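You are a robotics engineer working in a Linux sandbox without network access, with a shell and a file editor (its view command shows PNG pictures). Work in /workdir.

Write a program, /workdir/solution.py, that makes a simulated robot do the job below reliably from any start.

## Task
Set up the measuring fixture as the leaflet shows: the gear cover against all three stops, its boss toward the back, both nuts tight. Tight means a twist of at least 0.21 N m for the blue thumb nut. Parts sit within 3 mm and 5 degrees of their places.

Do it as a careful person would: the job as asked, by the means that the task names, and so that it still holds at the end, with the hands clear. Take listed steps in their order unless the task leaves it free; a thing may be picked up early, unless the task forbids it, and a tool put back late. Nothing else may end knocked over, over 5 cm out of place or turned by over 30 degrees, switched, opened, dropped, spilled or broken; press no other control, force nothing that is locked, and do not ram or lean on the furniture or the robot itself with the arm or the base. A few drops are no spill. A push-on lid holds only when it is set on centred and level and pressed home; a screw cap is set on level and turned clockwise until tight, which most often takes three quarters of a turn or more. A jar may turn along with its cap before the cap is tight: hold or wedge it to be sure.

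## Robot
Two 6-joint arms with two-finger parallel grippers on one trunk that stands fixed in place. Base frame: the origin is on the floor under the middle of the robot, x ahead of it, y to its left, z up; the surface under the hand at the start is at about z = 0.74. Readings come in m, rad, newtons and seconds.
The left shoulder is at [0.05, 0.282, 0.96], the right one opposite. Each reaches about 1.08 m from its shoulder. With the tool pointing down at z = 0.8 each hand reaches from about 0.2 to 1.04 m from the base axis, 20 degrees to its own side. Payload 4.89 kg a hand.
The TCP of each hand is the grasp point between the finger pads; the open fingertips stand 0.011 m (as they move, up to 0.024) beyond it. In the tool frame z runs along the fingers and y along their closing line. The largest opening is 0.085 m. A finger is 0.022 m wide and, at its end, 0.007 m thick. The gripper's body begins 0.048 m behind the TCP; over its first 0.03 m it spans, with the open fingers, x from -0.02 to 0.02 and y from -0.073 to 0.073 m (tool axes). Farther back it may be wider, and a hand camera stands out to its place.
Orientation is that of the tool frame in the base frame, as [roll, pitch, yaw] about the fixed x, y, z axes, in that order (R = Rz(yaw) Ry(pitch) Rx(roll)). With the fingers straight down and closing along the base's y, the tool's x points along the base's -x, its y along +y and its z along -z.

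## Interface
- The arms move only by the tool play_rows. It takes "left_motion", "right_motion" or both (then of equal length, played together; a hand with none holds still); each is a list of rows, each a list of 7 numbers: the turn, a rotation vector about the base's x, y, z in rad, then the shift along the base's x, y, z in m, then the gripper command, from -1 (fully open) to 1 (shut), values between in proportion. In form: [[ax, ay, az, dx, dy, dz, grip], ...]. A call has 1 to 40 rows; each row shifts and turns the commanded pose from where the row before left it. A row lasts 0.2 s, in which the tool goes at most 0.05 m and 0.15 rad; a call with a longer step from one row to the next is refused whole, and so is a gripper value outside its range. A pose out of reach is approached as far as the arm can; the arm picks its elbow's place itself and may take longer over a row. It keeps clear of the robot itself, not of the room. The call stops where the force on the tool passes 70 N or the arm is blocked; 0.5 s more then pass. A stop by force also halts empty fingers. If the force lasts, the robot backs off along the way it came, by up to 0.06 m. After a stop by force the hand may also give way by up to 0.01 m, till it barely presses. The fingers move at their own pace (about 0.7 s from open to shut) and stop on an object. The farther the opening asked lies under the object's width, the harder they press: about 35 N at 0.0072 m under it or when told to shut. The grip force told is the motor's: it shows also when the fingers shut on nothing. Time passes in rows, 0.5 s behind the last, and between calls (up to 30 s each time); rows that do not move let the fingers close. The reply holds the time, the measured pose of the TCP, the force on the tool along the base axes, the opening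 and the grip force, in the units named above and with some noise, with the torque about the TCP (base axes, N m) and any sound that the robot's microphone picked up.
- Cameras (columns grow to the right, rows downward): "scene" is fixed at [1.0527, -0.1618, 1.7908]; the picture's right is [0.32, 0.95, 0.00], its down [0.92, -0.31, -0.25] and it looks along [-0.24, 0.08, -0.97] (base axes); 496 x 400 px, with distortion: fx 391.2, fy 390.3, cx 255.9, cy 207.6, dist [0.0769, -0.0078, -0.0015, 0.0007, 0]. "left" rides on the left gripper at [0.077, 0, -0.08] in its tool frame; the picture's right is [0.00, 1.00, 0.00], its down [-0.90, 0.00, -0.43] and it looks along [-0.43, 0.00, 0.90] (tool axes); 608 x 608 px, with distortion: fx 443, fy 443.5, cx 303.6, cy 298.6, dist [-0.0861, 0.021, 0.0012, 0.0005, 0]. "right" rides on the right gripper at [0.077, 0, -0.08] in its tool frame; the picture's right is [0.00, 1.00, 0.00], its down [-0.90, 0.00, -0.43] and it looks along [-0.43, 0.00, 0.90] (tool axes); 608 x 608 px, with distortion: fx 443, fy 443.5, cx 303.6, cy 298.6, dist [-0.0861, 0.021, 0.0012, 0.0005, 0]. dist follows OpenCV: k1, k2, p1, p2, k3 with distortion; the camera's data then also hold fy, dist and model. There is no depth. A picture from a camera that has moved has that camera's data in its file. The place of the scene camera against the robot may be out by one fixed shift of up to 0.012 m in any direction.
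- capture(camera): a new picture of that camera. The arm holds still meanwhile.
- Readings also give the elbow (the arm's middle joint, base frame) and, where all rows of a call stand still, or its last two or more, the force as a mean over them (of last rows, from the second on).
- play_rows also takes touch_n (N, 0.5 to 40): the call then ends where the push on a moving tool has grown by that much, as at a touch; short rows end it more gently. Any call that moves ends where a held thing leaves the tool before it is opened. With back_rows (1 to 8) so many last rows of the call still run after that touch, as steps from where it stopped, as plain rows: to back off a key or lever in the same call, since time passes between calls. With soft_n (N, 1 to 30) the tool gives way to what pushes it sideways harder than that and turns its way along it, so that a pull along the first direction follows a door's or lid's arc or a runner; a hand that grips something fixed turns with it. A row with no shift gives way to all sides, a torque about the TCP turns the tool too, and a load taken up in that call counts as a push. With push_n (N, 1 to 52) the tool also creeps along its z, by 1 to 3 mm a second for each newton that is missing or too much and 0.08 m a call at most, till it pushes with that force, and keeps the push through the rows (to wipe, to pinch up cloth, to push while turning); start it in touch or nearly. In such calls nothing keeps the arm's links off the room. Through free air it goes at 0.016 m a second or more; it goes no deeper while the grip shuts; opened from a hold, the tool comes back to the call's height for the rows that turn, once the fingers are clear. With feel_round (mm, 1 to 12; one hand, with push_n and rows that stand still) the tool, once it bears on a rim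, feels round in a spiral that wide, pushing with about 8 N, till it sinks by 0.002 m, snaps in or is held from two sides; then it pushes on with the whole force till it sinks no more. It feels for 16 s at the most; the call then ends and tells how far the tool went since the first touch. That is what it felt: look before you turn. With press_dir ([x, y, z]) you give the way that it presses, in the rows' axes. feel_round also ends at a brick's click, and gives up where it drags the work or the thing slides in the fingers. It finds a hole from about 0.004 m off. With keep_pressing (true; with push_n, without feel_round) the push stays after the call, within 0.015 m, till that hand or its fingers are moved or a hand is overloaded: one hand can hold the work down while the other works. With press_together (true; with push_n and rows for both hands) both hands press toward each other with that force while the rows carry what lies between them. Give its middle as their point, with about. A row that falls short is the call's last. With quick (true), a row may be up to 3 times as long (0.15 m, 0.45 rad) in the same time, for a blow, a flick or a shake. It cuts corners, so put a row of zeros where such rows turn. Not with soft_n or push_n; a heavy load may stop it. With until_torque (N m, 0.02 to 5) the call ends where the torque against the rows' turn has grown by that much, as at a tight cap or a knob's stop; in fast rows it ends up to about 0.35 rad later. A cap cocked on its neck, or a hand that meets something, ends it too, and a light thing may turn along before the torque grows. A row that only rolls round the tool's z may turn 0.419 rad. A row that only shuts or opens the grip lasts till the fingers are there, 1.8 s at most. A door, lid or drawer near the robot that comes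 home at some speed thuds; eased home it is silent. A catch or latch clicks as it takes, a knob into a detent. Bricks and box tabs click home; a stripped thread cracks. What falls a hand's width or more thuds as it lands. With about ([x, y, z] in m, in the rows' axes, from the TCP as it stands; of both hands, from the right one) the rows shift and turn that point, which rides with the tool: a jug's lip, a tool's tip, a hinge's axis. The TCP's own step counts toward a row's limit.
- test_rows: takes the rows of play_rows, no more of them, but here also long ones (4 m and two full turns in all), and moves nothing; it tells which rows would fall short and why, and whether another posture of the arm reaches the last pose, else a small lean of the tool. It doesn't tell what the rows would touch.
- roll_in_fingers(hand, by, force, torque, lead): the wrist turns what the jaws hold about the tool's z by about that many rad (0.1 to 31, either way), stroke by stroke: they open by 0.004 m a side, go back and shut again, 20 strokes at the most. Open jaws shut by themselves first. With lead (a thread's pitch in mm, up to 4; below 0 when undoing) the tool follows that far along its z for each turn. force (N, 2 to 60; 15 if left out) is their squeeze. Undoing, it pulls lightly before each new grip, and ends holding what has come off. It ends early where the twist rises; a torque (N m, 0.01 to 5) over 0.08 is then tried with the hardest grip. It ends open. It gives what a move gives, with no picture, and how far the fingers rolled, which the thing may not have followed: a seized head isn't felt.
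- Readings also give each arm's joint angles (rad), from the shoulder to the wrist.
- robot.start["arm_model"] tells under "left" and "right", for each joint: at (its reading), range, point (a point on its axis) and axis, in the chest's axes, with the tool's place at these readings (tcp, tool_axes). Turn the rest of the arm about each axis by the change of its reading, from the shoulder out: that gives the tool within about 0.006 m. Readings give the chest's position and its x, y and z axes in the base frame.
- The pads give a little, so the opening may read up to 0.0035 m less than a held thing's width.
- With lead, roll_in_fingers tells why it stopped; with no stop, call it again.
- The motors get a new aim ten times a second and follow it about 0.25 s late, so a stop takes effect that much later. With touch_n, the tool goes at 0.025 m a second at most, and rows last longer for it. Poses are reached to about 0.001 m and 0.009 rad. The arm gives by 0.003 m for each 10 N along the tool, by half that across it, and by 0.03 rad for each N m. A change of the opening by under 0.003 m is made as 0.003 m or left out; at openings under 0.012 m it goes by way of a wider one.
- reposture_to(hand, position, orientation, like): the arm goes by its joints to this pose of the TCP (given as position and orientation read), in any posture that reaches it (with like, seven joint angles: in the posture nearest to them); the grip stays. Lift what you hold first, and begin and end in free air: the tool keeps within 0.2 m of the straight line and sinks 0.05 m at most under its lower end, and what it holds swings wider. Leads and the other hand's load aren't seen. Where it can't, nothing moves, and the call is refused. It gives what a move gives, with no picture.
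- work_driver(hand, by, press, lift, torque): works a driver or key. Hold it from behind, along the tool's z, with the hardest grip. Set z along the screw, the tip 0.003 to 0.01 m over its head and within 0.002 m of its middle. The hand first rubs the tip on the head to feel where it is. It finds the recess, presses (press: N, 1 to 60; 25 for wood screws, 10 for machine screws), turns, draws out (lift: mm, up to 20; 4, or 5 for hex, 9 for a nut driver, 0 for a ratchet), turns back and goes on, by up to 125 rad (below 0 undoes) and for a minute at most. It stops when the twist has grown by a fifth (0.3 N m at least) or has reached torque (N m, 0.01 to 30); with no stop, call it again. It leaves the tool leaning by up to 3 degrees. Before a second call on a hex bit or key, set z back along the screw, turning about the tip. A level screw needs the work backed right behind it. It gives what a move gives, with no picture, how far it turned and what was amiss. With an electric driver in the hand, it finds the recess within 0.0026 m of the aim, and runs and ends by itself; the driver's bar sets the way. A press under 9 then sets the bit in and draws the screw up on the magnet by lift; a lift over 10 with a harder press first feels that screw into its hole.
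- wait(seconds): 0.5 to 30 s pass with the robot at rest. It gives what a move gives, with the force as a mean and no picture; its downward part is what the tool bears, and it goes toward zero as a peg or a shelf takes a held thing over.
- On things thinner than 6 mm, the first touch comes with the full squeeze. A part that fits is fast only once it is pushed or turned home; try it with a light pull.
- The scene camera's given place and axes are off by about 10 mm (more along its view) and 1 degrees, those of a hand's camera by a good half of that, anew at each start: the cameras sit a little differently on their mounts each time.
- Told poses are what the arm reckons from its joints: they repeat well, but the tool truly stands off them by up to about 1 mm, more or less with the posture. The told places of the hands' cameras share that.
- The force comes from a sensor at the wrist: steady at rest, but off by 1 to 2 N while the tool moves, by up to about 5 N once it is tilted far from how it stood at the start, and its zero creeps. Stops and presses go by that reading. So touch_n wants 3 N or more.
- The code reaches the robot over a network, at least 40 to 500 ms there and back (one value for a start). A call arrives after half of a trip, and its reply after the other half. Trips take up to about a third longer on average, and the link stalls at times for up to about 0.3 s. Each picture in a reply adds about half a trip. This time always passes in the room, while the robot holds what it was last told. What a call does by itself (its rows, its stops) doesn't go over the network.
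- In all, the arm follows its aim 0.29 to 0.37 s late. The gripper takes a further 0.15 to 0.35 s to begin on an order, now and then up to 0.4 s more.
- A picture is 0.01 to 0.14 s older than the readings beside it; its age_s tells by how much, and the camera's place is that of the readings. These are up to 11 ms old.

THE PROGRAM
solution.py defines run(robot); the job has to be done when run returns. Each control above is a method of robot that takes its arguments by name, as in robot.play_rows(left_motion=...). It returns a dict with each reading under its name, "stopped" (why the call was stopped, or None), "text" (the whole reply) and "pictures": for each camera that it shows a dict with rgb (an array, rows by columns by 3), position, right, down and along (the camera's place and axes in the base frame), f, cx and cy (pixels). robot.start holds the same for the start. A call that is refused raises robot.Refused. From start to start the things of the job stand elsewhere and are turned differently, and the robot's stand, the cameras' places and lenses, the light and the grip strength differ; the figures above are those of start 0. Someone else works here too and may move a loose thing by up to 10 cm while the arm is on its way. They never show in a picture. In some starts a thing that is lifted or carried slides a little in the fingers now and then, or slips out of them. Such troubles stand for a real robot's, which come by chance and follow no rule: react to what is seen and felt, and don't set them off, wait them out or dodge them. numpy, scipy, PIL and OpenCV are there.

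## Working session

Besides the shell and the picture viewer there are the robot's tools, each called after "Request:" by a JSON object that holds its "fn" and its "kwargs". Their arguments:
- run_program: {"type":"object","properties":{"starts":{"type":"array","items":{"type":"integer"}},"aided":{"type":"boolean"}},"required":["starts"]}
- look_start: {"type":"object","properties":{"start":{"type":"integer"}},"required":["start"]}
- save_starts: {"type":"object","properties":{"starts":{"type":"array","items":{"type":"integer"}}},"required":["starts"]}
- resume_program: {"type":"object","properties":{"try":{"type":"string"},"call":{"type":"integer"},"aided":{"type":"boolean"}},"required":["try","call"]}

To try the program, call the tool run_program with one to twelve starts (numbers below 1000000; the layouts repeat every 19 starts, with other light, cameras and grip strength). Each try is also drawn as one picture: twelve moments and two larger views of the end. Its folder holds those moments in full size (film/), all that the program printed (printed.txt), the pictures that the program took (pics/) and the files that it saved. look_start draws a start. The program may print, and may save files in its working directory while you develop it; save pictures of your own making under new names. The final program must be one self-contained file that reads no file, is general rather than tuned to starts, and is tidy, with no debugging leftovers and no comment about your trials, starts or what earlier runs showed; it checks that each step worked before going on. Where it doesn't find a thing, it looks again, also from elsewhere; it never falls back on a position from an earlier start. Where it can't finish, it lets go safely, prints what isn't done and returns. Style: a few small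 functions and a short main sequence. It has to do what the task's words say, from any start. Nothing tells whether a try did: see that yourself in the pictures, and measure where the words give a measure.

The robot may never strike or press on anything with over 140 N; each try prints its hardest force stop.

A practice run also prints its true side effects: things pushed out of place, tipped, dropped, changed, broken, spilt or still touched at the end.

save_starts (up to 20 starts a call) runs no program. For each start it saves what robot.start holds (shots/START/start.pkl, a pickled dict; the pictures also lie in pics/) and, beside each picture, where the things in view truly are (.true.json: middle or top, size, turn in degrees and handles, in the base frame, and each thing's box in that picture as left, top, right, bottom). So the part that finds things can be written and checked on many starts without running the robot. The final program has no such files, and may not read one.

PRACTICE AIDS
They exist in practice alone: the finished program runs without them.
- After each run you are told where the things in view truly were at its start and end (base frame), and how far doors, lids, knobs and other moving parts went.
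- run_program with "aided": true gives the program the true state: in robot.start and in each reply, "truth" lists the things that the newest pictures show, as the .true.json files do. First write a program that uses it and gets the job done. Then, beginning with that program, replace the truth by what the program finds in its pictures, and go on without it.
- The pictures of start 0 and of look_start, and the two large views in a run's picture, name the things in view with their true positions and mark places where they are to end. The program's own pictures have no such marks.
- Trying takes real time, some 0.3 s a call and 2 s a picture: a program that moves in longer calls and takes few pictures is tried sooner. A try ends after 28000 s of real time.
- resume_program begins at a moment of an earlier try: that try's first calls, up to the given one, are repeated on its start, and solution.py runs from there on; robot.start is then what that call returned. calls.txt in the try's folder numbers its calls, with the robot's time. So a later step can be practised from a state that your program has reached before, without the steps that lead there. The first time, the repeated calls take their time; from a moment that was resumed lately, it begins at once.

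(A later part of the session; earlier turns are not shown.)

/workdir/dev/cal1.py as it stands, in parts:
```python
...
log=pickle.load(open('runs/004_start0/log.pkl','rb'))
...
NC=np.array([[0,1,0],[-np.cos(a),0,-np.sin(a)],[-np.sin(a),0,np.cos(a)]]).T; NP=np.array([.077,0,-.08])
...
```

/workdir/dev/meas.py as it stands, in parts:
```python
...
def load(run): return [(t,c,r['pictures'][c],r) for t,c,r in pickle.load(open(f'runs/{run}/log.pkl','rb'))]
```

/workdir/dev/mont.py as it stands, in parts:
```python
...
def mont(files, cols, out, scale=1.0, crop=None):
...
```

```bash
cd /workdir; cat dev/base.py dev/meas.py dev/cal1.py dev/mont.py
```

```text
import numpy as np, pickle, cv2
from scipy.spatial.transform import Rotation as Rot
np.set_printoptions(precision=4, suppress=True, linewidth=200)
DOWN = np.diag([-1.0, 1.0, -1.0])
def rz(a): return Rot.from_rotvec([0,0,a]).as_matrix()
def ry(a): return Rot.from_rotvec([0,a,0]).as_matrix()
def rx(a): return Rot.from_rotvec([a,0,0]).as_matrix()
class Bot:
    def __init__(s, robot):
        s.r=robot; s.last=dict(robot.start); s.grip={h:(-1.0 if s.last[h+'_gripper_force']<5 else 1.0) for h in('left','right')}; s.log=[]
        s.cmd={h:s.pose(h) for h in ('left','right')}
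    def pose(s,h):
        return np.array(s.last[h+'_position']), Rot.from_euler('xyz',s.last[h+'_orientation']).as_matrix()
    def take(s,rep):
        s.last.update(rep); return rep
    def rows(s,h,p,R,step=0.05,turn=0.15):
        p0,R0=s.cmd[h]
        w=Rot.from_matrix(R@R0.T).as_rotvec(); d=np.asarray(p)-p0
        n=max(1,int(np.ceil(max(np.linalg.norm(d)/(step*0.98),np.linalg.norm(w)/(turn*0.98)))))
        return [list(w/n)+list(d/n)+[s.grip[h]]]*n
    def move(s,h,p,R=None,step=0.05,turn=0.15,**kw):
        if R is None: R=s.cmd[h][1]
        rows=s.rows(h,p,R,step,turn); s.cmd[h]=(np.array(p),R)
        for i in range(0,len(rows),40):
            rep=s.take(s.r.play_rows(**{h+'_motion':rows[i:i+40]},**kw))
            if rep['stopped']: print('stopped',rep['stopped']); break
        q,Q=s.pose(h)
        if rep['stopped'] or 'push_n' in kw or 'soft_n' in kw: s.cmd[h]=(q,Q)
        print(h,'move',np.array(p),'err',np.round((q-p)*1000,1),np.round(Rot.from_matrix(Q@R.T).as_rotvec(),3),'t',rep['clock'],'F',rep[h+'_force'],rep[h+'_torque'],s.extra(rep))
        return rep
    def extra(s,rep):
        return {k:v for k,v in rep.items() if not k.startswith(('left_','right_','chest','text','clock','pictures','truth','stopped','right joints','left joints'))}
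    def by(s,h,d,**kw): return s.move(h,s.cmd[h][0]+d,**kw)
    def setgrip(s,h,w):
        s.grip[h]=float(np.clip(1-2*w/0.085,-1,1))
        rep=s.take(s.r.play_rows(**{h+'_motion':[[0,0,0,0,0,0,s.grip[h]]]}))
        print('grip',w,rep[h+'_grip_width'],rep[h+'_gripper_force'],rep['clock'],rep[h+'_force'],rep[h+'_position'])
        return rep
    def snap(s,c,tag=''):
        rep=s.take(s.r.capture(camera=c)); s.log.append((tag,c,dict(s.last))); return rep
    def save(s):
        pickle.dump(s.log,open('log.pkl','wb'))
import pickle, numpy as np, cv2, sys
from scipy.spatial.transform import Rotation as Rot
from scipy.optimize import least_squares
from scipy.ndimage import map_coordinates
sys.path.insert(0,'dev')
from mont import mont
np.set_printoptions(precision=4, suppress=True, linewidth=200)
a=np.arcsin(0.43)
NC=np.array([[0,1,0],[-np.cos(a),0,-np.sin(a)],[-np.sin(a),0,np.cos(a)]]).T; NP=np.array([.077,0,-.08])
cal=pickle.load(open('dev/cal_cam.pkl','rb'))
class V:
    def __init__(s,P,x=cal[8:]):
        s.P=P; C=Rot.from_matrix(np.array([P['right'],P['down'],P['along']]).T).as_matrix()
        s.pos=P['position']+C@NC.T@x[:3]; s.C=C@Rot.from_rotvec(x[3:]).as_matrix(); s.rgb=P['rgb'].astype(np.float32)
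    def proj(s,X):
        P=s.P; x=(X-s.pos)@s.C; u=x[:,0]/x[:,2]; v=x[:,1]/x[:,2]; k1,k2,p1,p2,k3=P['dist']; r=u*u+v*v; g=1+k1*r+k2*r*r
        return np.c_[P['cx']+P['f']*(u*g+2*p1*u*v+p2*(r+2*u*u)),P['cy']+P['fy']*(v*g+p1*(r+2*v*v)+2*p2*u*v)]
    def hit(s,uv,z):
        P=s.P; K=np.array([[P['f'],0,P['cx']],[0,P['fy'],P['cy']],[0,0,1]])
        n=cv2.undistortPoints(np.array(uv,float).reshape(-1,1,2),K,np.array(P['dist']))[:,0]; d=np.c_[n,np.ones(len(n))]@s.C.T
        return s.pos+d*((z-s.pos[2])/d[:,2])[:,None]
def box(c,h): return np.array(c)+np.array(h)*np.array([[i,j,k] for i in(-1,1) for j in (-1,1) for k in (-1,1)])
def cyl(x,y,r,z0,z1,n=48):
    t=np.arange(n)*2*np.pi/n; return np.vstack([np.c_[x+r*np.cos(t),y+r*np.sin(t),np.full(n,z)] for z in (z0,z1)])
def samples(v,S):
    uvs=[v.proj(s) for s in S]; H=[cv2.convexHull(u.astype(np.float32),returnPoints=False)[:,0] for u in uvs]; out=[]
    for k,(u,h) in enumerate(zip(uvs,H)):
        for i,j in zip(h,np.roll(h,-1)):
            d=u[j]-u[i]; L=np.linalg.norm(d); n=np.array([d[1],-d[0]])/(L+1e-9); m=max(1,int(L/3))
            for t in (np.arange(m)+.5)/m:
                p=u[i]+t*d+n*1.5
                if any(o!=k and cv2.pointPolygonTest(uvs[o][H[o]].astype(np.float32),tuple(p),False)>0 for o in range(len(S))): continue
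                out.append((k,i,j,t,*n))
    return np.array(out)
def pts(S,sm):
    off=np.r_[0,np.cumsum([len(s) for s in S])]; A=np.vstack(S); k=off[sm[:,0].astype(int)]
    return A[k+sm[:,1].astype(int)]*(1-sm[:,3:4])+A[k+sm[:,2].astype(int)]*sm[:,3:4]
def fit(views,model,x,feat,thr,ranges=(10,6,4,3,3),out=None,fixed=()):
    x=np.array(x,float); free=[i for i in range(len(x)) if i not in fixed]
    for rg in ranges:
        D=[]
        for v in views:
            S=model(x); sm=samples(v,S); uv=v.proj(pts(S,sm)); n=sm[:,4:6]; s=np.arange(-rg,rg+.1,.5)
            g=uv[:,None]+s[None,:,None]*n[:,None]
            col=np.stack([map_coordinates(v.rgb[...,c],[g[...,1],g[...,0]],order=1) for c in range(3)],-1); f=feat(col)
            gr=f[:,:-4]-f[:,4:]; k=gr.argmax(1); ok=(gr.max(1)>thr)&(uv.min(1)>5)&(uv.max(1)<602); e=s[k+2]
            for it in range(2):
                s2=np.linspace(-2.5,2.5,11); g=(uv+e[:,None]*n)[:,None]+s2[None,:,None]*n[:,None]
                col=np.stack([map_coordinates(v.rgb[...,c],[g[...,1],g[...,0]],order=1) for c in range(3)],-1)
                ci,co=col[:,:2].mean(1),col[:,-2:].mean(1); d=ci-co
                al=np.clip(((col-co[:,None])*d[:,None]).sum(2)/((d*d).sum(1)[:,None]+1),0,1); e=e+(al.mean(1)-.5)*5.5
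            D.append((sm[ok],(uv+e[:,None]*n)[ok]))
        def res(y):
            z=x.copy(); z[free]=y; S=model(z)
            return np.concatenate([((v.proj(pts(S,sm))-t)*sm[:,4:6]).sum(1) for v,(sm,t) in zip(views,D) if len(sm)]+[(y-x[free])*3])
        r=least_squares(res,x[free],loss='cauchy',f_scale=max(.5,rg/6),x_scale=.001); x[free]=r.x
    print(np.round(x*1000,2),'med',np.median(abs(r.fun)).round(2),len(r.fun))
    if out:
        ims=[]
        for v in views:
            S=model(x); uv=v.proj(pts(S,samples(v,S))); c=np.clip(uv.mean(0).astype(int),110,498); im=cv2.resize(v.P['rgb'][c[1]-110:c[1]+110,c[0]-110:c[0]+110,::-1],None,fx=2,fy=2,interpolation=cv2.INTER_CUBIC)
            for p in uv: cv2.circle(im,tuple(((p-c+110+.5)*2-.5).round().astype(int)),0,(0,255,0),-1)
            ims.append(im)
        mont(ims,4,out)
    return x
def load(run): return [(t,c,r['pictures'][c],r) for t,c,r in pickle.load(open(f'runs/{run}/log.pkl','rb'))]
import pickle, numpy as np, cv2
from scipy.spatial.transform import Rotation as Rot
from scipy.optimize import least_squares
np.set_printoptions(precision=4, suppress=True, linewidth=200)
log=pickle.load(open('runs/004_start0/log.pkl','rb'))
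a=np.arcsin(0.43)
NC=np.array([[0,1,0],[-np.cos(a),0,-np.sin(a)],[-np.sin(a),0,np.cos(a)]]).T; NP=np.array([.077,0,-.08])
def proj(P,pos,C,X):
    x=(X-pos)@C; u=x[:,0]/x[:,2]; v=x[:,1]/x[:,2]; k1,k2,p1,p2,k3=P['dist']; r=u*u+v*v; g=1+k1*r+k2*r*r
    return np.c_[P['cx']+P['f']*(u*g+2*p1*u*v+p2*(r+2*u*u)),P['cy']+P['fy']*(v*g+p1*(r+2*v*v)+2*p2*u*v)]
def blobs(rgb):
    g=rgb.astype(np.float32).mean(2); bg=cv2.morphologyEx(g,cv2.MORPH_CLOSE,cv2.getStructuringElement(cv2.MORPH_ELLIPSE,(41,41)))
    r=g/(bg+1); n,lab,st,cen=cv2.connectedComponentsWithStats((r<0.55).astype(np.uint8)); out=[]
    for i in range(1,n):
        x,y,w,h,A=st[i]
        if A<25 or A>900 or x<3 or y<3 or x+w>604 or y+h>604: continue
        m=cv2.dilate((lab==i).astype(np.uint8),np.ones((3,3)))>0
        ys,xs=np.nonzero(m); wt=np.clip((0.85-r[m])/0.55,0,1); c=np.array([xs@wt,ys@wt])/wt.sum()
        cov=np.cov(np.array([xs,ys]),aweights=wt,ddof=0); 
        if abs(wt.sum()/(4*np.pi*np.sqrt(np.linalg.det(cov)))-1)<0.06: out.append([*c,wt.sum()])
    return np.array(out)
V=[]
ij=np.array([(i,j) for i in range(4) for j in range(7) if (i,j) not in[(1,1),(1,5)]])
def grid(q): 
    L=np.c_[(1.5-ij[:,0])*q[4],(ij[:,1]-3)*q[5],0*ij[:,0]]; return q[:3]+L@Rot.from_rotvec([q[6],q[7],q[3]]).as_matrix().T
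q0=np.array([0.785,0.01,0.764,0,0.03,0.03,0,0])
for tag,c,rep in log:
    if tag!='plate': continue
    P=rep['pictures'][c]; p=np.array(rep[c+'_position']); R=Rot.from_euler('xyz',rep[c+'_orientation']).as_matrix()
    C=np.array([P['right'],P['down'],P['along']]).T
    V.append(dict(P=P,cam=(P['position'],Rot.from_matrix(C).as_matrix()),tcp=(p+R@NP,R@NC),B=blobs(P['rgb'])))
for mode in ['cam','tcp']:
    x=np.r_[q0,np.zeros(6)]
    def view(x,v):
        pos,C=v[mode]; return pos+C@NC.T@x[8:11],C@Rot.from_rotvec(x[11:14]).as_matrix()
    for gate in [25,10,4,3]:
        M=[]
        for v in V:
            uv=proj(v['P'],*view(x,v),grid(x)); d=np.linalg.norm(uv[:,None]-v['B'][None,:,:2],axis=2); k=d.argmin(1); ok=d.min(1)<gate
            M.append((np.nonzero(ok)[0],v['B'][k[ok]]))
        def res(x): return np.concatenate([(proj(v['P'],*view(x,v),grid(x)[m[0]])-m[1][:,:2]).ravel() for v,m in zip(V,M)])
        r=least_squares(res,x,loss='soft_l1',f_scale=0.5,x_scale=0.001); x=r.x
    print(mode,x[:8],x[8:]*1000,'rms',np.sqrt(np.mean(r.fun**2)),len(r.fun))
    for v,m in zip(V,M):
        e=proj(v['P'],*view(x,v),grid(x)[m[0]])-m[1][:,:2]
        pos,C=view(x,v); d=grid(x)[m[0]]-pos; z=d@C[:,2]; dia=np.sqrt(m[1][:,2]*4/np.pi*z**3/443**2/np.abs(d[:,2]))
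        print('   ',len(e),e.mean(0),e.std(0),np.median(dia)*1000)
    pickle.dump(x,open(f'dev/cal_{mode}.pkl','wb'))
import cv2, numpy as np, sys
def mont(files, cols, out, scale=1.0, crop=None):
    ims=[cv2.imread(f) if isinstance(f,str) else f for f in files]
    if crop: ims=[i[crop[1]:crop[3],crop[0]:crop[2]] for i in ims]
    ims=[cv2.resize(i,None,fx=scale,fy=scale,interpolation=cv2.INTER_CUBIC if scale>1 else cv2.INTER_AREA) for i in ims]
    h=max(i.shape[0] for i in ims); w=max(i.shape[1] for i in ims)
    rows=(len(ims)+cols-1)//cols
    M=np.zeros((rows*h,cols*w,3),np.uint8)
    for k,i in enumerate(ims):
        r,c=divmod(k,cols); M[r*h:r*h+i.shape[0],c*w:c*w+i.shape[1]]=i
    cv2.imwrite(out,M)
if __name__=='__main__':
    out,cols,scale=sys.argv[1],int(sys.argv[2]),float(sys.argv[3])
    mont(sys.argv[4:],cols,out,scale)
```

```bash
cd /workdir; python3 dev/mont.py dev/a.png 4 1 shots/{0,1,2,3,5,7,12,17}/pics/*scene.png; cat shots/12/pics/000_scene.true.json | python3 -c "
import json,sys
d=json.load(sys.stdin)
print(type(d))
for t in (d if isinstance(d,list) else d.get('things',d)): print(t)
"; ls shots/0/pics runs/007_start0 runs/007_start0/film; cat solution.py
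```

```text
<class 'dict'>
{'name': 'short rest peg', 'centre': [0.76, -0.246, 0.763], 'size': [0.016, 0.016, 0.03], 'yaw': 117.0, 'tilt': 0, 'foot_top_z': [0.748, 0.778], 'box': [140, 154, 147, 161]}
{'name': 'short rest peg', 'centre': [0.754, 0.123, 0.763], 'size': [0.016, 0.016, 0.03], 'yaw': -167.0, 'tilt': 0, 'foot_top_z': [0.748, 0.778], 'box': [267, 158, 272, 164]}
{'name': 'short rest peg', 'centre': [0.721, -0.141, 0.755], 'size': [0.016, 0.016, 0.03], 'yaw': 88.0, 'tilt': 0, 'foot_top_z': [0.74, 0.77], 'box': [178, 144, 184, 151]}
{'name': 'tall stop peg', 'centre': [0.84, -0.231, 0.769], 'size': [0.016, 0.016, 0.042], 'yaw': 52.0, 'tilt': 0, 'foot_top_z': [0.748, 0.79], 'box': [141, 180, 149, 188]}
{'name': 'tall stop peg', 'centre': [0.73, -0.201, 0.769], 'size': [0.016, 0.016, 0.042], 'yaw': 96.0, 'tilt': 0, 'foot_top_z': [0.748, 0.79], 'box': [155, 143, 163, 152]}
{'name': 'tall stop peg', 'centre': [0.741, 0.075, 0.769], 'size': [0.016, 0.016, 0.042], 'yaw': -112.0, 'tilt': 0, 'foot_top_z': [0.748, 0.79], 'box': [251, 151, 256, 160]}
{'name': 'gear cover', 'centre': [0.778, 0.423, 0.762], 'size': [0.096, 0.064, 0.028], 'yaw': -124.0, 'tilt': 0, 'foot_top_z': [0.748, 0.776], 'box': [352, 156, 392, 192]}
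{'name': 'strap clamp', 'centre': [1.002, -0.283, 0.751], 'size': [0.072, 0.022, 0.04], 'yaw': 14.0, 'tilt': 90, 'foot_top_z': [0.74, 0.762], 'box': [113, 226, 131, 254]}
{'name': 'strap clamp', 'centre': [1.07, -0.057, 0.753], 'size': [0.072, 0.022, 0.04], 'yaw': -28.0, 'tilt': 35, 'foot_top_z': [0.716, 0.79], 'box': [191, 253, 212, 282]}
{'name': 'blue thumb nut', 'centre': [0.955, 0.3, 0.756], 'size': [0.028, 0.028, 0.017], 'yaw': 90.0, 'tilt': 0, 'foot_top_z': [0.748, 0.765], 'box': [324, 226, 335, 237]}
{'name': 'blue thumb nut', 'centre': [0.955, 0.38, 0.756], 'size': [0.028, 0.028, 0.017], 'yaw': 90.0, 'tilt': 0, 'foot_top_z': [0.748, 0.765], 'box': [352, 227, 363, 238]}
{'name': 'fixture leaflet', 'centre': [0.605, 0.204, 0.873], 'size': [0.42, 0.193, 0.265], 'yaw': 90.0, 'tilt': 0, 'foot_top_z': [0.74, 1.005], 'box': [223, 43, 398, 151]}
runs/007_start0:
calls.txt
film
film.png
log.pkl
pics
printed.txt
solution.py

runs/007_start0/film:
00_128s.png
01_137s.png
02_152s.png
03_161s.png
04_180s.png
05_190s.png
06_215s.png
07_227s.png
08_290s.png
09_321s.png
10_414s.png
11_416s.png

shots/0/pics:
000_left.json
000_left.png
000_left.true.json
000_right.json
000_right.png
000_right.true.json
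000_scene.json
000_scene.png
000_scene.true.json
import numpy as np, pickle, cv2
from scipy.spatial.transform import Rotation as Rot
np.set_printoptions(precision=4, suppress=True, linewidth=200)
DOWN = np.diag([-1.0, 1.0, -1.0])
def rz(a): return Rot.from_rotvec([0,0,a]).as_matrix()
def ry(a): return Rot.from_rotvec([0,a,0]).as_matrix()
def rx(a): return Rot.from_rotvec([a,0,0]).as_matrix()
class Bot:
    def __init__(s, robot):
        s.r=robot; s.last=dict(robot.start); s.grip={h:(-1.0 if s.last[h+'_gripper_force']<5 else 1.0) for h in('left','right')}; s.log=[]
        s.cmd={h:s.pose(h) for h in ('left','right')}
    def pose(s,h):
        return np.array(s.last[h+'_position']), Rot.from_euler('xyz',s.last[h+'_orientation']).as_matrix()
    def take(s,rep):
        s.last.update(rep); return rep
    def rows(s,h,p,R,step=0.05,turn=0.15):
        p0,R0=s.cmd[h]
        w=Rot.from_matrix(R@R0.T).as_rotvec(); d=np.asarray(p)-p0
        n=max(1,int(np.ceil(max(np.linalg.norm(d)/(step*0.98),np.linalg.norm(w)/(turn*0.98)))))
        return [list(w/n)+list(d/n)+[s.grip[h]]]*n
    def move(s,h,p,R=None,step=0.05,turn=0.15,**kw):
        if R is None: R=s.cmd[h][1]
        rows=s.rows(h,p,R,step,turn); s.cmd[h]=(np.array(p),R)
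        for i in range(0,len(rows),40):
            rep=s.take(s.r.play_rows(**{h+'_motion':rows[i:i+40]},**kw))
            if rep['stopped']: print('stopped',rep['stopped']); break
        q,Q=s.pose(h)
        if rep['stopped'] or 'push_n' in kw or 'soft_n' in kw: s.cmd[h]=(q,Q)
        print(h,'move',np.array(p),'err',np.round((q-p)*1000,1),np.round(Rot.from_matrix(Q@R.T).as_rotvec(),3),'t',rep['clock'],'F',rep[h+'_force'],rep[h+'_torque'],s.extra(rep))
        return rep
    def extra(s,rep):
        return {k:v for k,v in rep.items() if not k.startswith(('left_','right_','chest','text','clock','pictures','truth','stopped','right joints','left joints'))}
    def by(s,h,d,**kw): return s.move(h,s.cmd[h][0]+d,**kw)
    def setgrip(s,h,w):
        s.grip[h]=float(np.clip(1-2*w/0.085,-1,1))
        rep=s.take(s.r.play_rows(**{h+'_motion':[[0,0,0,0,0,0,s.grip[h]]]}))
        print('grip',w,rep[h+'_grip_width'],rep[h+'_gripper_force'],rep['clock'],rep[h+'_force'],rep[h+'_position'])
        return rep
    def snap(s,c,tag=''):
        rep=s.take(s.r.capture(camera=c)); s.log.append((tag,c,dict(s.last))); return rep
    def save(s):
        pickle.dump(s.log,open('log.pkl','wb'))
def hole(n): return np.array([0.785+0.045-0.03*'ABCD'.index(n[0]),0.01+0.03*(int(n[1])-4),0.764])
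def run(robot):
    b=Bot(robot)
    b.move('right',[0.75,-0.38,0.95],DOWN)
    h='left'
    b.setgrip(h,0.044)
    G=ry(-.3)@DOWN; m=np.array([0,0,.013])-G[:,2]*.016
    c=np.array([.855,.28,.748]); Y=rz(.4)
    b.move(h,c+Y@m+[0,0,.05],Y@G); b.move(h,c+Y@m,step=0.02); b.setgrip(h,0); b.by(h,[0,0,.12],step=.03)
    s=hole('B2'); t=s+[0,0,.06]+Y@m
    b.move(h,t+[0,0,.04]); b.move(h,t+[0,0,.004],step=.02)
    b.move(h,t+[0,0,-.015],step=.003,touch_n=4)
    z=b.pose(h)[0][2]-m[2]; print('nut bottom',z)
    yaw=.4
    def turn(by,rate,dz,**kw):
        nonlocal yaw
        n=int(np.ceil(abs(by)/rate)); rows=[]
        for k in range(n):
            d=(rz(yaw+by*(k+1)/n)-rz(yaw+by*k/n))@m+[0,0,dz/n]
            rows.append([0,0,by/n,*d,b.grip[h]])
        t0=b.last['clock']
        rep=b.take(robot.play_rows(left_motion=rows,**kw)); R=b.pose(h)[1]
        y=np.arctan2(-R[0,1],R[1,1]); y=yaw+by+(y-yaw-by+np.pi)%(2*np.pi)-np.pi
        yaw=y if rep['stopped'] else yaw+by
        print(round(rep['clock']-t0,1),'yaw',round(yaw,3),round(y,3),'axis',(b.pose(h)[0]-rz(y)@m-s)*1000,rep[h+'_force'],rep[h+'_torque'],rep[h+'_grip_width'],rep['stopped'],b.extra(rep))
        return rep
    for k in range(24):
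        rep=turn(-2,.3,-.00125*2/6.283,quick=True,until_torque=.15) if k<16 else turn(-2,.14,-.00125*2/6.283,until_torque=.15)
        if rep['stopped'] and k>=16: break
        b.grip[h]=1-2*.036/.085; b.take(robot.play_rows(left_motion=[[0,0,0,0,0,0,b.grip[h]]]))
        turn(.4-yaw,.4,0,quick=True)
        b.grip[h]=1; b.take(robot.play_rows(left_motion=[[0,0,0,0,0,0,b.grip[h]]]))
    for k in range(25): turn(-.03,.14,0)
    b.setgrip(h,.04)
    b.cmd[h]=b.pose(h); b.by(h,[0,0,.06]); b.snap(h,'nut')
    b.save()
```

View /workdir/dev/a.png

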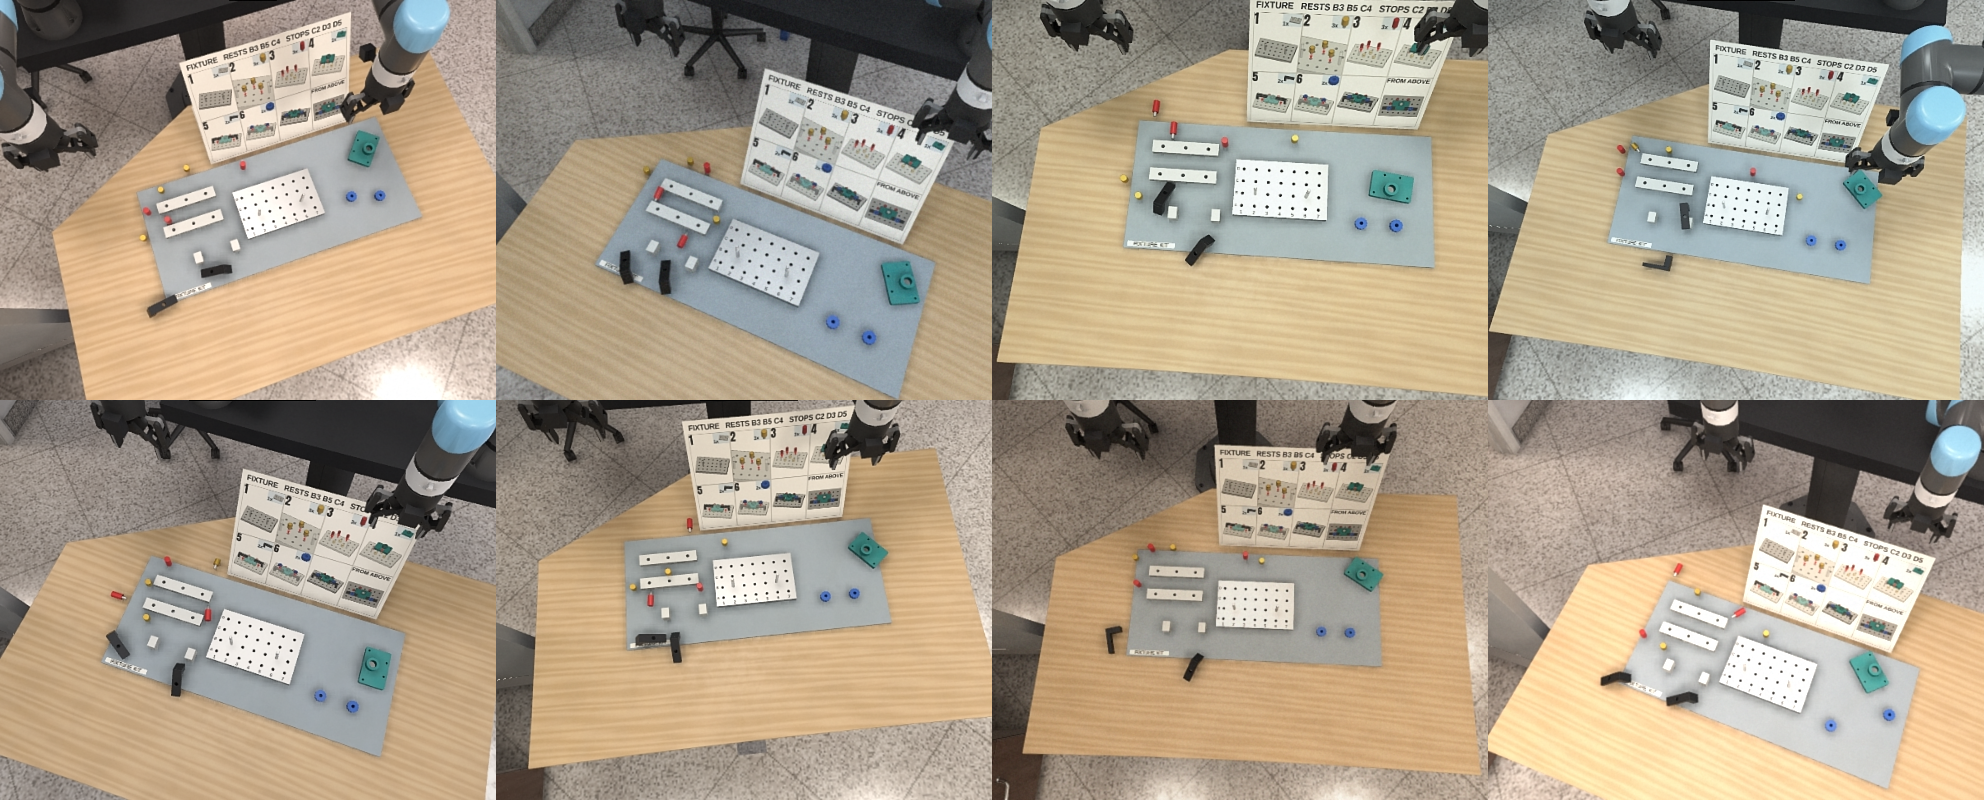

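```bash
cd /workdir; python3 - <<'E'
import pickle, numpy as np, json
np.set_printoptions(precision=4, suppress=True, linewidth=200)
s=pickle.load(open('shots/0/start.pkl','rb'))
print([k for k in s])
for h in ('left','right'):
    m=s['arm_model'][h]
    print(h, {k:v for k,v in m.items() if k!='joints'} if isinstance(m,dict) else m)
    if isinstance(m,dict) and 'joints' in m:
        for j in m['joints']: print('  ',j)
print({k:(v if not isinstance(v,np.ndarray) or v.size<10 else v.shape) for k,v in s['pictures']['scene'].items()})
for i in range(19):
    s=pickle.load(open(f'shots/{i}/start.pkl','rb'))
    print(i,s['chest position'],s['chest axes'][0],s['left_position'],s['right_position'],s['pictures']['scene']['position'])
E
```

```text
['stopped', 'text', 'clock', 'left_position', 'left_orientation', 'left_force', 'left_torque', 'left_grip_width', 'left_gripper_force', 'left_joint angles', 'left_elbow', 'right_position', 'right_orientation', 'right_force', 'right_torque', 'right_grip_width', 'right_gripper_force', 'right_joint angles', 'right_elbow', 'chest position', 'chest axes', 'pictures', 'arm_model']
left {'at': [0.0747, 0.44104, 0.0, 1.41249, 1.85424, 1.57097, 0.07505], 'range': [[-2.96706, 2.96706], [-1.65806, 1.95477], [0.0, 0.0], [0.03491, 2.86234], [-1.15192, 4.76475], [-2.96706, 2.96706], [-3.05433, 3.05433]], 'point': [[0.06, 0.42, 0.0], [0.0497, 0.2824, 0.0], [0.0497, 0.2824, 0.0], [0.2404, 0.3995, 0.3843], [0.6158, 0.3713, 0.275], [0.6063, 0.2447, 0.275], [0.7061, 0.2372, 0.175]], 'axis': [[0.0, 0.0, -1.0], [0.0747, 0.9972, 0.0], [0.0, 0.0, 0.0], [0.0747, 0.9972, 0.0], [-0.0747, -0.9972, 0.0], [0.9972, -0.0747, 0.0006], [-0.0006, -0.0001, 1.0]], 'slides': [False, False, False, False, False, False, False], 'tcp': [0.7062, 0.2372, 0.033], 'tool_axes':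 [[-1.0, -0.0003, -0.0006], [-0.0003, 1.0, 0.0001], [0.0006, 0.0001, -1.0]]}
right {'at': [-0.20263, 0.1885, 0.0, 1.59645, 1.7853, 1.5708, -0.20263], 'range': [[-2.96706, 2.96706], [-1.65806, 1.95477], [0.0, 0.0], [0.03491, 2.86234], [-1.15192, 4.76475], [-2.96706, 2.96706], [-3.05433, 3.05433]], 'point': [[0.06, -0.42, 0.0], [0.0878, -0.2848, 0.0], [0.0878, -0.2848, 0.0], [0.1394, -0.4292, 0.4175], [0.5146, -0.5063, 0.3341], [0.5402, -0.3819, 0.3341], [0.6382, -0.402, 0.2342]], 'axis': [[0.0, 0.0, 1.0], [0.2013, 0.9795, 0.0], [0.0, 0.0, 0.0], [0.2013, 0.9795, 0.0], [-0.2013, -0.9795, 0.0], [-0.9795, 0.2013, -0.0002], [0.0002, 0.0, -1.0]], 'slides': [False, False, False, False, False, False, False], 'tcp': [0.6382, -0.402, 0.0921], 'tool_axes': [[-1.0, 0.0, -0.0002], [0.0, 1.0, 0.0], [0.0002, 0.0, -1.0]]}
{'position': array([ 1.0527, -0.1618,  1.7908]), 'right': array([0.3231, 0.9464, 0.    ]), 'down': array([ 0.916 , -0.3127, -0.2513]), 'along': array([-0.2378,  0.0812, -0.9679]), 'f': 391.2, 'cx': 255.9, 'cy': 207.6, 'fy': 390.3, 'dist': array([ 0.0769, -0.0078, -0.0015,  0.0007,  0.    ]), 'model': 'radial', 'age_s': 0.055, 'rgb': (400, 496, 3)}
0 [-0.0001, 0.0001, 0.9599] [1.0, 0.0, 0.0] [0.7062, 0.2372, 0.9929] [0.6381, -0.4019, 1.0521] [ 1.0527 -0.1618  1.7908]
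1 [-0.0002, 0.0, 0.96] [1.0, 0.0, 0.0] [0.6368, 0.369, 1.0388] [0.6061, -0.2727, 1.0143] [1.2514 0.2495 1.789 ]
2 [0.0001, 0.0001, 0.9602] [1.0, 0.0004, 0.0] [0.6273, 0.1848, 1.0377] [0.645, -0.4629, 1.0142] [ 1.1304 -0.1355  1.7703]
3 [-0.0001, 0.0, 0.9599] [1.0, 0.0, 0.0] [0.7241, 0.3312, 1.0008] [0.5449, -0.2393, 1.046] [1.0376 0.0829 1.8086]
4 [-0.0, -0.0001, 0.96] [1.0, 0.0004, 0.0] [0.5427, 0.1398, 0.9962] [0.5813, -0.2977, 0.9905] [ 1.1753 -0.0848  1.7424]
5 [0.0001, -0.0, 0.96] [1.0, 0.0004, 0.0] [0.5332, 0.1731, 1.0511] [0.5379, -0.3783, 1.08] [1.0454 0.0215 1.7744]
6 [-0.0001, -0.0001, 0.96] [1.0, 0.0, 0.0] [0.6631, 0.2304, 1.0581] [0.5108, -0.3399, 1.0637] [ 1.2623 -0.5895  1.4943]
7 [-0.0001, 0.0001, 0.96] [1.0, 0.0004, 0.0] [0.629, 0.2482, 1.0319] [0.5572, -0.3347, 1.0948] [ 1.1565 -0.0521  1.8088]
8 [-0.0002, 0.0001, 0.9598] [1.0, 0.0004, 0.0] [0.6364, 0.1509, 1.0417] [0.5442, -0.3782, 1.0959] [ 1.0102 -0.1138  1.7595]
9 [0.0001, -0.0001, 0.96] [1.0, 0.0, 0.0] [0.537, 0.1596, 1.033] [0.5854, -0.2443, 1.012] [1.1513 0.3209 2.0515]
10 [-0.0002, -0.0001, 0.9599] [1.0, 0.0, 0.0] [0.516, 0.2193, 1.0288] [0.6377, -0.2134, 1.0911] [1.1924 0.0003 2.0725]
11 [-0.0001, -0.0001, 0.96] [1.0, 0.0, 0.0] [0.5255, 0.1954, 1.0551] [0.5934, -0.182, 1.0656] [1.3204 0.0277 2.0456]
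12 [0.0, -0.0, 0.96] [1.0, 0.0, 0.0] [0.6311, 0.2911, 1.0879] [0.6413, -0.1971, 1.0874] [1.1308 0.1052 1.8241]
13 [-0.0001, -0.0, 0.96] [1.0, 0.0004, 0.0] [0.6429, 0.1951, 1.0338] [0.624, -0.3722, 1.0493] [1.1609 0.0937 1.7414]
14 [-0.0001, 0.0, 0.96] [1.0, 0.0004, 0.0] [0.5913, 0.2445, 1.0556] [0.7041, -0.3606, 1.0035] [ 1.0214 -0.0297  1.766 ]
15 [0.0002, -0.0001, 0.9599] [1.0, 0.0, 0.0] [0.5111, 0.2305, 1.0523] [0.5791, -0.2953, 1.0415] [1.096  0.0631 1.7391]
16 [-0.0001, 0.0001, 0.96] [1.0, 0.0004, 0.0] [0.5336, 0.1718, 1.0628] [0.611, -0.3634, 1.0348] [1.0536 0.0888 1.7876]
17 [0.0, -0.0001, 0.9602] [1.0, 0.0, 0.0] [0.5357, 0.2705, 1.0388] [0.526, -0.1935, 1.0805] [1.2727 0.1657 2.0895]
18 [-0.0001, -0.0002, 0.9599] [1.0, 0.0004, 0.0] [0.5515, 0.1025, 1.0985] [0.6843, -0.3479, 1.0442] [1.1096 0.0985 1.7469]
```

```bash
cd /workdir; python3 - <<'E'
import json
for i in range(19):
    d=json.load(open(f'shots/{i}/pics/000_scene.true.json'))
    if i==0: print(d.keys())
    T=d['things']
    print(i,' '.join(f"{t['name'].split()[0][:2]}({t['centre'][0]*1000:.0f},{t['centre'][1]*1000:.0f},{t['centre'][2]*1000:.0f}"+(f" y{t['yaw']:.0f}" if t['tilt'] or t['name'][:2] in('ge','st','fi') else '')+(f" t{t['tilt']}" if t['tilt'] else '')+")" for t in T))
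E
```

```text
dict_keys(['time_s', 'things'])
0 sh(761,-361,755) sh(608,-198,755) sh(650,-281,763) ta(739,-285,769) ta(698,-331,769) ta(655,-48,769) ge(710,295,762 y-40) st(945,-362,752 y100 t21) st(907,-206,756 y-100 t28) bl(832,206,756) bl(855,280,756) fi(515,80,873 y90) gr(785,10,786) fi(785,10,759 y90)
1 sh(779,-259,755) sh(838,-34,763) sh(710,-170,755) ta(830,-199,760 y-138 t62) ta(714,-120,761) ta(910,-87,756 y91 t90) ge(809,408,762 y29) st(1023,-174,756 y-143 t28) st(1008,-81,756 y-151 t28) bl(955,300,756) bl(955,380,756) fi(615,180,873 y90)
2 sh(833,-463,755) sh(709,-63,763) sh(874,-422,763) ta(643,-411,748 y-92 t90) ta(701,-360,756 y90 t90) ta(730,-230,769) ge(810,171,762 y-98) st(874,-364,756 y162 t28) st(991,-269,753 y-40 t35) bl(905,100,756) bl(905,180,756) fi(562,27,873 y90) gr(835,-90,786)
3 sh(666,-277,756 y140 t90) sh(740,202,763) sh(661,-181,763) ta(749,-298,769) ta(680,-314,761) ta(690,64,769) ge(686,376,762 y-135) st(845,-100,768 y15) st(974,-153,751 y-92 t90) bl(855,250,756) bl(855,330,756) fi(515,130,873 y90) gr(785,60,786) fi(785,60,759 y90)
4 sh(631,-297,763) sh(682,55,763) sh(705,-322,763) ta(611,-331,761) ta(734,-248,769) ta(658,5,769) ge(744,284,762 y-47) st(853,-196,768 y-41) st(954,-316,753 y-7 t35) bl(855,200,756) bl(855,280,756) fi(515,80,873 y90) gr(785,10,786) fi(785,10,759 y90)
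5 sh(712,-365,763) sh(593,-218,748 y-90 t90) sh(805,-330,763) ta(766,-430,748 y-1 t90) ta(639,-338,769) ta(739,-187,756 y-71 t90) ge(744,262,762 y-180) st(891,-373,756 y54 t28) st(927,-196,753 y11 t35) bl(855,150,756) bl(855,230,756) fi(515,30,873 y90) gr(785,-40,786)
6 sh(629,-268,763) sh(668,-71,763) sh(825,-299,763) ta(659,-307,769) ta(612,-317,761) ta(777,-125,769) ge(758,246,762 y-101) st(902,-143,768 y-159) st(950,-332,753 y8 t35) bl(855,200,756) bl(780,363,756) fi(515,80,873 y90) gr(785,10,786) fi(785,10,759 y90)
7 sh(742,-225,763) sh(668,-62,763) sh(777,-322,763) ta(809,-279,756 y-94 t90) ta(797,-141,769) ta(594,-159,748 y88 t90) ge(729,342,762 y-139) st(925,-283,756 y90 t28) st(953,-217,753 y0 t35) bl(855,200,756) bl(855,280,756) fi(515,80,873 y90) gr(785,10,786) fi(785,10,759 y90)
8 sh(649,-394,763) sh(650,-185,763) sh(708,-456,755) ta(795,-292,769) ta(647,-438,769) ta(677,-220,769) ge(758,171,762 y-107) st(891,-403,756 y-45 t28) st(876,-264,768 y99) bl(855,100,756) bl(855,180,756) fi(511,4,873 y90) gr(785,-90,786) fi(785,-90,759 y90)
9 sh(652,-236,763) sh(694,81,763) sh(729,-304,755) ta(693,-286,769) ta(797,-194,769) ta(663,-62,769) ge(723,335,762 y51) st(972,-277,748 y65 t28) st(885,-138,756 y-179 t28) bl(855,250,756) bl(855,330,756) fi(515,130,873 y90) gr(785,60,786) fi(785,60,759 y90)
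10 sh(643,-243,763) sh(603,-98,755) sh(695,-264,755) ta(776,-244,769) ta(791,-152,769) ta(688,89,769) ge(692,351,762 y52) st(867,-194,756 y-79 t28) st(925,-104,756 y-120 t28) bl(855,300,756) bl(783,429,756) fi(515,180,873 y90) gr(785,110,786) fi(785,110,759 y90)
11 sh(825,-203,763) sh(616,-73,755) sh(816,-159,763) ta(823,-36,769) ta(683,-221,769) ta(636,7,769) ge(711,387,762 y144) st(925,-241,753 y-126 t35) st(912,-44,756 y139 t28) bl(855,300,756) bl(855,380,756) fi(515,180,873 y90) gr(785,110,786) fi(785,110,759 y90)
12 sh(760,-246,763) sh(754,123,763) sh(721,-141,755) ta(840,-231,769) ta(730,-201,769) ta(741,75,769) ge(778,423,762 y-124) st(1002,-283,751 y14 t90) st(1070,-57,753 y-28 t35) bl(955,300,756) bl(955,380,756) fi(605,204,873 y90)
13 sh(797,-243,763) sh(674,23,763) sh(722,-244,763) ta(808,-209,769) ta(730,-316,769) ta(605,-209,761) ge(750,234,762 y58) st(963,-259,753 y-3 t35) st(961,-341,748 y52 t28) bl(855,200,756) bl(855,280,756) fi(515,80,873 y90) gr(785,10,786) fi(785,10,759 y90)
14 sh(821,-260,763) sh(695,-115,763) sh(660,-332,763) ta(721,-248,769) ta(649,-284,769) ta(689,63,769) ge(693,256,762 y90) st(946,-266,752 y118 t21) st(898,-147,756 y-150 t28) bl(855,200,756) bl(855,280,756) fi(515,80,873 y90) gr(785,10,786) fi(785,10,759 y90)
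15 sh(731,-288,763) sh(664,-5,763) sh(765,-225,765) ta(824,-295,769) ta(799,-225,769) ta(732,-161,769) ge(700,300,762 y-76) st(960,-146,751 y111 t90) st(905,-273,756 y-92 t28) bl(855,200,756) bl(781,283,756) fi(515,80,873 y90)
16 sh(814,-192,763) sh(670,129,763) sh(805,-303,763) ta(796,-356,761) ta(729,-276,769) ta(651,-158,756 y89 t90) ge(719,280,762 y157) st(910,-257,766 y173 t5) st(931,-178,756 y116 t28) bl(855,200,756) bl(779,360,756) fi(515,80,873 y90) gr(785,10,786) fi(785,10,759 y90)
17 sh(740,-202,763) sh(788,17,763) sh(918,-223,763) ta(689,-289,748 y89 t90) ta(906,-287,769) ta(754,-77,756 y-126 t90) ge(786,300,762 y45) st(1041,-305,753 y-65 t35) st(1029,-121,756 y-63 t28) bl(955,250,756) bl(877,376,756) fi(615,130,873 y90)
18 sh(819,-311,763) sh(665,-204,763) sh(824,-237,763) ta(646,-263,769) ta(728,-361,761) ta(674,-80,769) ge(745,309,762 y72) st(936,-235,756 y96 t28) st(893,-391,748 y-62 t28) bl(855,200,756) bl(855,280,756) fi(513,97,873 y90) gr(785,10,786) fi(785,10,759 y90)
```

```bash
cd /workdir; python3 dev/cal1.py | grep -v '^   '; python3 - <<'E'
import pickle, numpy as np
from scipy.spatial.transform import Rotation as Rot
np.set_printoptions(precision=2, suppress=True, linewidth=200)
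for run in ('004_start0','005_start0','006_start0'):
  for t,c,r in pickle.load(open(f'runs/{run}/log.pkl','rb'))[:16]:
    if c=='scene': continue
    P=r['pictures'][c]; p=np.array(r[c+'_position']); R=Rot.from_euler('xyz',r[c+'_orientation']).as_matrix()
    C=np.array([P['right'],P['down'],P['along']]).T
    a=np.arcsin(0.43); NC=np.array([[0,1,0],[-np.cos(a),0,-np.sin(a)],[-np.sin(a),0,np.cos(a)]]).T
    print(run[:3],t,c,p*1000,'cam in tool',R.T@(P['position']-p)*1000,'world diff',(P['position']-p-R@[.077,0,-.08])*1000,Rot.from_matrix(R.T@C@NC.T).as_rotvec()*1000)
E
head -c 1500 runs/007_start0/calls.txt
```

```text
cam [0.7855 0.0108 0.7638 0.0015 0.03   0.03   0.0004 0.0014] [-3.864  -7.2193  2.0724 -0.9417 -4.0008 -4.2456] rms 0.28769359518628684 630
tcp [0.7852 0.0099 0.7642 0.0069 0.0299 0.0299 0.0009 0.0001] [-4.5342 -7.3853  2.6324  0.3256 -2.4285 -8.8058] rms 0.4206558510489336 630
004 plate right [786.5  10.2 921.8] cam in tool [ 76.2    0.72 -79.8 ] world diff [ 0.8   0.72 -0.2 ] [-0.45  1.2   0.02]
004 plate right [811.2  10.  845.7] cam in tool [ 75.8    0.82 -79.5 ] world diff [ 1.2   0.82 -0.5 ] [-0.1   1.91 -0.31]
004 plate right [824.7   9.2 856.6] cam in tool [ 76.01   0.95 -79.48] world diff [ 0.89  0.95 -0.67] [-0.09  3.38  0.32]
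004 plate right [770.1  10.  892.1] cam in tool [ 76.32   0.86 -79.99] world diff [0.67 0.86 0.12] [0.44 1.13 0.16]
004 plate right [796.8  22.4 874. ] cam in tool [ 75.61   0.03 -79.8 ] world diff [ 0.94  1.03 -0.2 ] [ 0.08  1.49 -0.28]
004 plate right [784.6  26.6 874.9] cam in tool [ 75.9   -0.84 -79.7 ] world diff [ 0.84  1.1  -0.3 ] [-1.21 -0.41  0.42]
004 plate right [785.4 -16.3 871.7] cam in tool [ 76.92  -0.65 -79.41] world diff [ 0.65  0.3  -0.51] [-1.48 -0.79  1.62]
004 plate right [783.4  59.9 859.2] cam in tool [ 76.13  -0.81 -80.29] world diff [0.81 0.93 0.  ] [-2.69 -0.43  1.24]
004 plate right [772.4  20.8 873.6] cam in tool [ 76.73  -0.78 -80.2 ] world diff [0.33 0.76 0.19] [-1.82 -1.8   1.96]
004 plate right [772.4  11.1 968.8] cam in tool [ 76.04   1.08 -79.75] world diff [ 0.96  1.08 -0.25] [0.07 1.9  0.27]
004 plate right [797.2  -2.6 874. ] cam in tool [ 77.29   1.1  -80.26] world diff [0.59 0.98 0.25] [0.32 0.33 0.28]
004 plate right [785.2  -6.7 874.4] cam in tool [ 78.06   0.56 -79.44] world diff [ 0.56  1.06 -0.55] [ 1.67 -0.68  0.62]
004 plate right [772.1  -1.1 873.4] cam in tool [ 77.84  -0.45 -79.7 ] world diff [ 0.31  0.9  -0.3 ] [ 0.43 -0.92  0.53]
004 side left [780.1  61.1 990.3] cam in tool [ 76.97  -1.43 -80.91] world diff [-1.42  0.83  0.41] [ 0.64 -0.3  -1.4 ]
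004 front left [780.1  61.  990.3] cam in tool [ 77.06  -1.33 -80.87] world diff [-1.32  0.83  0.31] [ 0.84 -0.1  -1.36]
004 front left [780.1  61.  990.3] cam in tool [ 77.06  -1.33 -80.87] world diff [-1.32  0.83  0.31] [ 0.84 -0.1  -1.36]
005 hover right [800.2 -20.  809.3] cam in tool [ 75.51  -0.43 -79.65] world diff [ 0.94  1.24 -0.35] [-1.16  0.75  1.19]
005 in right [800.  -20.1 793.1] cam in tool [ 75.91  -0.2  -79.55] world diff [ 0.58  0.94 -0.45] [-1.72 -0.56  0.75]
005 hover right [802.   39.2 803. ] cam in tool [ 75.64  -0.46 -79.63] world diff [ 0.92  1.1  -0.36] [-2.9   0.28  1.57]
005 in right [800.3  40.2 790.3] cam in tool [ 75.76  -0.66 -79.73] world diff [ 1.07  0.92 -0.27] [-2.46 -0.42  0.9 ]
005 hover right [773.8   9.2 809.5] cam in tool [ 75.88  -0.27 -79.43] world diff [ 0.66  0.95 -0.57] [-1.95  0.64  0.66]
005 in right [770.8  11.  793.1] cam in tool [ 76.07  -0.5  -79.63] world diff [ 0.81  0.69 -0.36] [-2.    0.47  0.73]
005 hover right [770.5 -50.1 815.9] cam in tool [ 75.86  -0.67 -79.55] world diff [ 1.04  0.82 -0.45] [-2.31  0.23  0.11]
005 in right [770.1 -50.4 802.7] cam in tool [ 75.83  -0.51 -79.93] world diff [ 0.91  0.91 -0.07] [-1.89 -0.62  0.09]
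005 hover right [740.9 -19.3 815.4] cam in tool [ 76.    -0.62 -79.62] world diff [ 0.94  0.7  -0.38] [-2.3   0.52 -0.76]
005 in right [740.5 -19.5 799.2] cam in tool [ 75.86  -0.45 -79.82] world diff [ 0.84  0.9  -0.18] [-1.89  0.88 -0.54]
005 hover right [744.4  37.  814.3] cam in tool [ 75.99  -0.82 -79.79] world diff [ 0.91  0.9  -0.28] [-1.32 -0.24  0.4 ]
005 in right [741.   38.2 810.6] cam in tool [ 76.16  -0.76 -79.89] world diff [ 0.86  0.73 -0.2 ] [-1.89 -0.59  0.88]
005 pegs right [747.1  34.7 911.8] cam in tool [ 75.98   0.1  -80.16] world diff [0.13 0.99 0.31] [-1.54  0.13  1.07]
006 cover left [720.2 302.1 886. ] cam in tool [ 78.11  -0.38 -80.57] world diff [-0.81  0.85  0.57] [0.57 0.12 0.08]
006 cover left [769.8  12.7 890.5] cam in tool [ 76.75   1.39 -80.57] world diff [-1.15  0.82  0.58] [-1.31 -0.48  0.87]
006 cover left [770.   13.  840.5] cam in tool [ 76.75   1.23 -80.27] world diff [-1.01  0.75  0.28] [-1.29 -0.66  0.15]
006 cover left [765.    8.8 899.3] cam in tool [ 76.65   1.38 -80.4 ] world diff [-1.1   0.9   0.41] [-1.14  0.88  0.01]
006 clamp right [ 905.9 -208.   831.9] cam in tool [ 75.98  -0.41 -79.26] world diff [ 0.6   1.08 -0.46] [-1.03  1.65  1.26]
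006 clamp right [799.8 -76.4 848.7] cam in tool [ 77.72   0.87 -79.49] world diff [ 0.87  0.82 -0.32] [2.31 0.11 0.35]
006 clamp right [800.  -76.3 882.9] cam in tool [ 77.74   0.67 -79.59] world diff [ 0.67  0.82 -0.22] [1.76 0.02 0.1 ]
006 clamp right [ 945.2 -365.8  827.1] cam in tool [ 77.82   1.13 -79.31] world diff [ 0.99  0.87 -0.82] [ 1.44 -0.12 -0.61]
006 clamp right [808.4  50.3 852.6] cam in tool [ 75.82  -0.54 -78.88] world diff [ 0.83  0.79 -1.27] [-1.2   1.64 -0.44]
006 clamp right [804.6  39.1 913.4] cam in tool [ 75.86  -0.34 -80.22] world diff [0.6  1.05 0.05] [-1.04  0.23  0.09]
1 2.6 s play_rows
2 4.1 s play_rows
3 5.8 s play_rows
4 7.8 s play_rows
5 9.3 s play_rows
6 10.9 s wait
7 12.0 s play_rows
8 13.6 s play_rows
9 14.7 s play_rows
10 15.8 s play_rows
11 17.4 s play_rows
12 18.9 s play_rows
13 20.5 s play_rows
14 23.9 s play_rows
15 26.3 s play_rows
16 26.4 s capture
17 29.4 s play_rows
18 30.4 s play_rows
19 30.5 s capture
20 32.4 s play_rows
21 33.9 s play_rows
22 35.0 s play_rows
23 36.2 s play_rows
24 40.4 s play_rows
25 41.5 s play_rows
26 43.0 s play_rows
27 44.6 s play_rows
28 46.1 s play_rows
29 50.2 s play_rows
30 51.8 s play_rows
31 51.9 s capture
32 53.8 s play_rows
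33 54.7 s play_rows
34 54.9 s capture
35 56.7 s play_rows
36 58.2 s play_rows
37 59.4 s play_rows
38 60.5 s play_rows
39 63.1 s play_rows
40 64.2 s play_rows
41 65.8 s play_rows
42 67.1 s play_rows
43 68.7 s play_rows
44 71.2 s play_rows
45 72.8 s play_rows
46 72.9 s capture
47 74.6 s play_rows
48 79.6 s play_rows
49 80.5 s play_rows
50 80.6 s capture
51 82.6 s play_rows
52 84.2 s play_rows
53 85.3 s play_rows
54 86.7 s play_rows
55 89.2 s play_rows
56 90.4 s play_rows
57 91.9 s play_rows
58 93.2 s play_rows
59 94.8 s play_rows
60 97.3 s play_rows
61 98.6 s play_rows
62 98.8 s capture
63 101.4 s play_rows
64 102.3 s play_rows
65 102.4 s capture
66 104.2 s play_rows
67 105.8 s play_rows
68 106.9 s play_rows
69 108.3 s play_rows
70 110.8 s play_rows
71 112.0 s play_rows
72 113.5 s play_rows
73 115.1 s play_rows
74 116.6 s play_rows
75 119.2 s play_rows
76 120.6 s play_rows
7
```

```bash
cd /workdir
python3 - <<'E'
import cv2, sys
sys.path.insert(0,'dev')
from mont import mont
import glob
f=sorted(glob.glob('runs/006_start0/pics/*.png'))+sorted(glob.glob('runs/005_start0/pics/*.png'))
print([x.split('/')[-1] for x in f])
mont([f[i] for i in (0,1,4,5,6,9)]+[x for x in f if '005' in x.split('/')[1]][:2],4,'dev/a.png',0.75)
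E
```

```text
['127_left.png', '130_left.png', '132_left.png', '147_left.png', '153_right.png', '161_right.png', '166_right.png', '171_right.png', '179_right.png', '186_right.png', '000_left.png', '000_right.png', '000_scene.png', '020_right.png', '024_right.png', '040_right.png', '043_right.png', '058_right.png', '063_right.png', '078_right.png', '081_right.png', '096_right.png', '100_right.png', '114_right.png', '119_right.png', '123_right.png']
```

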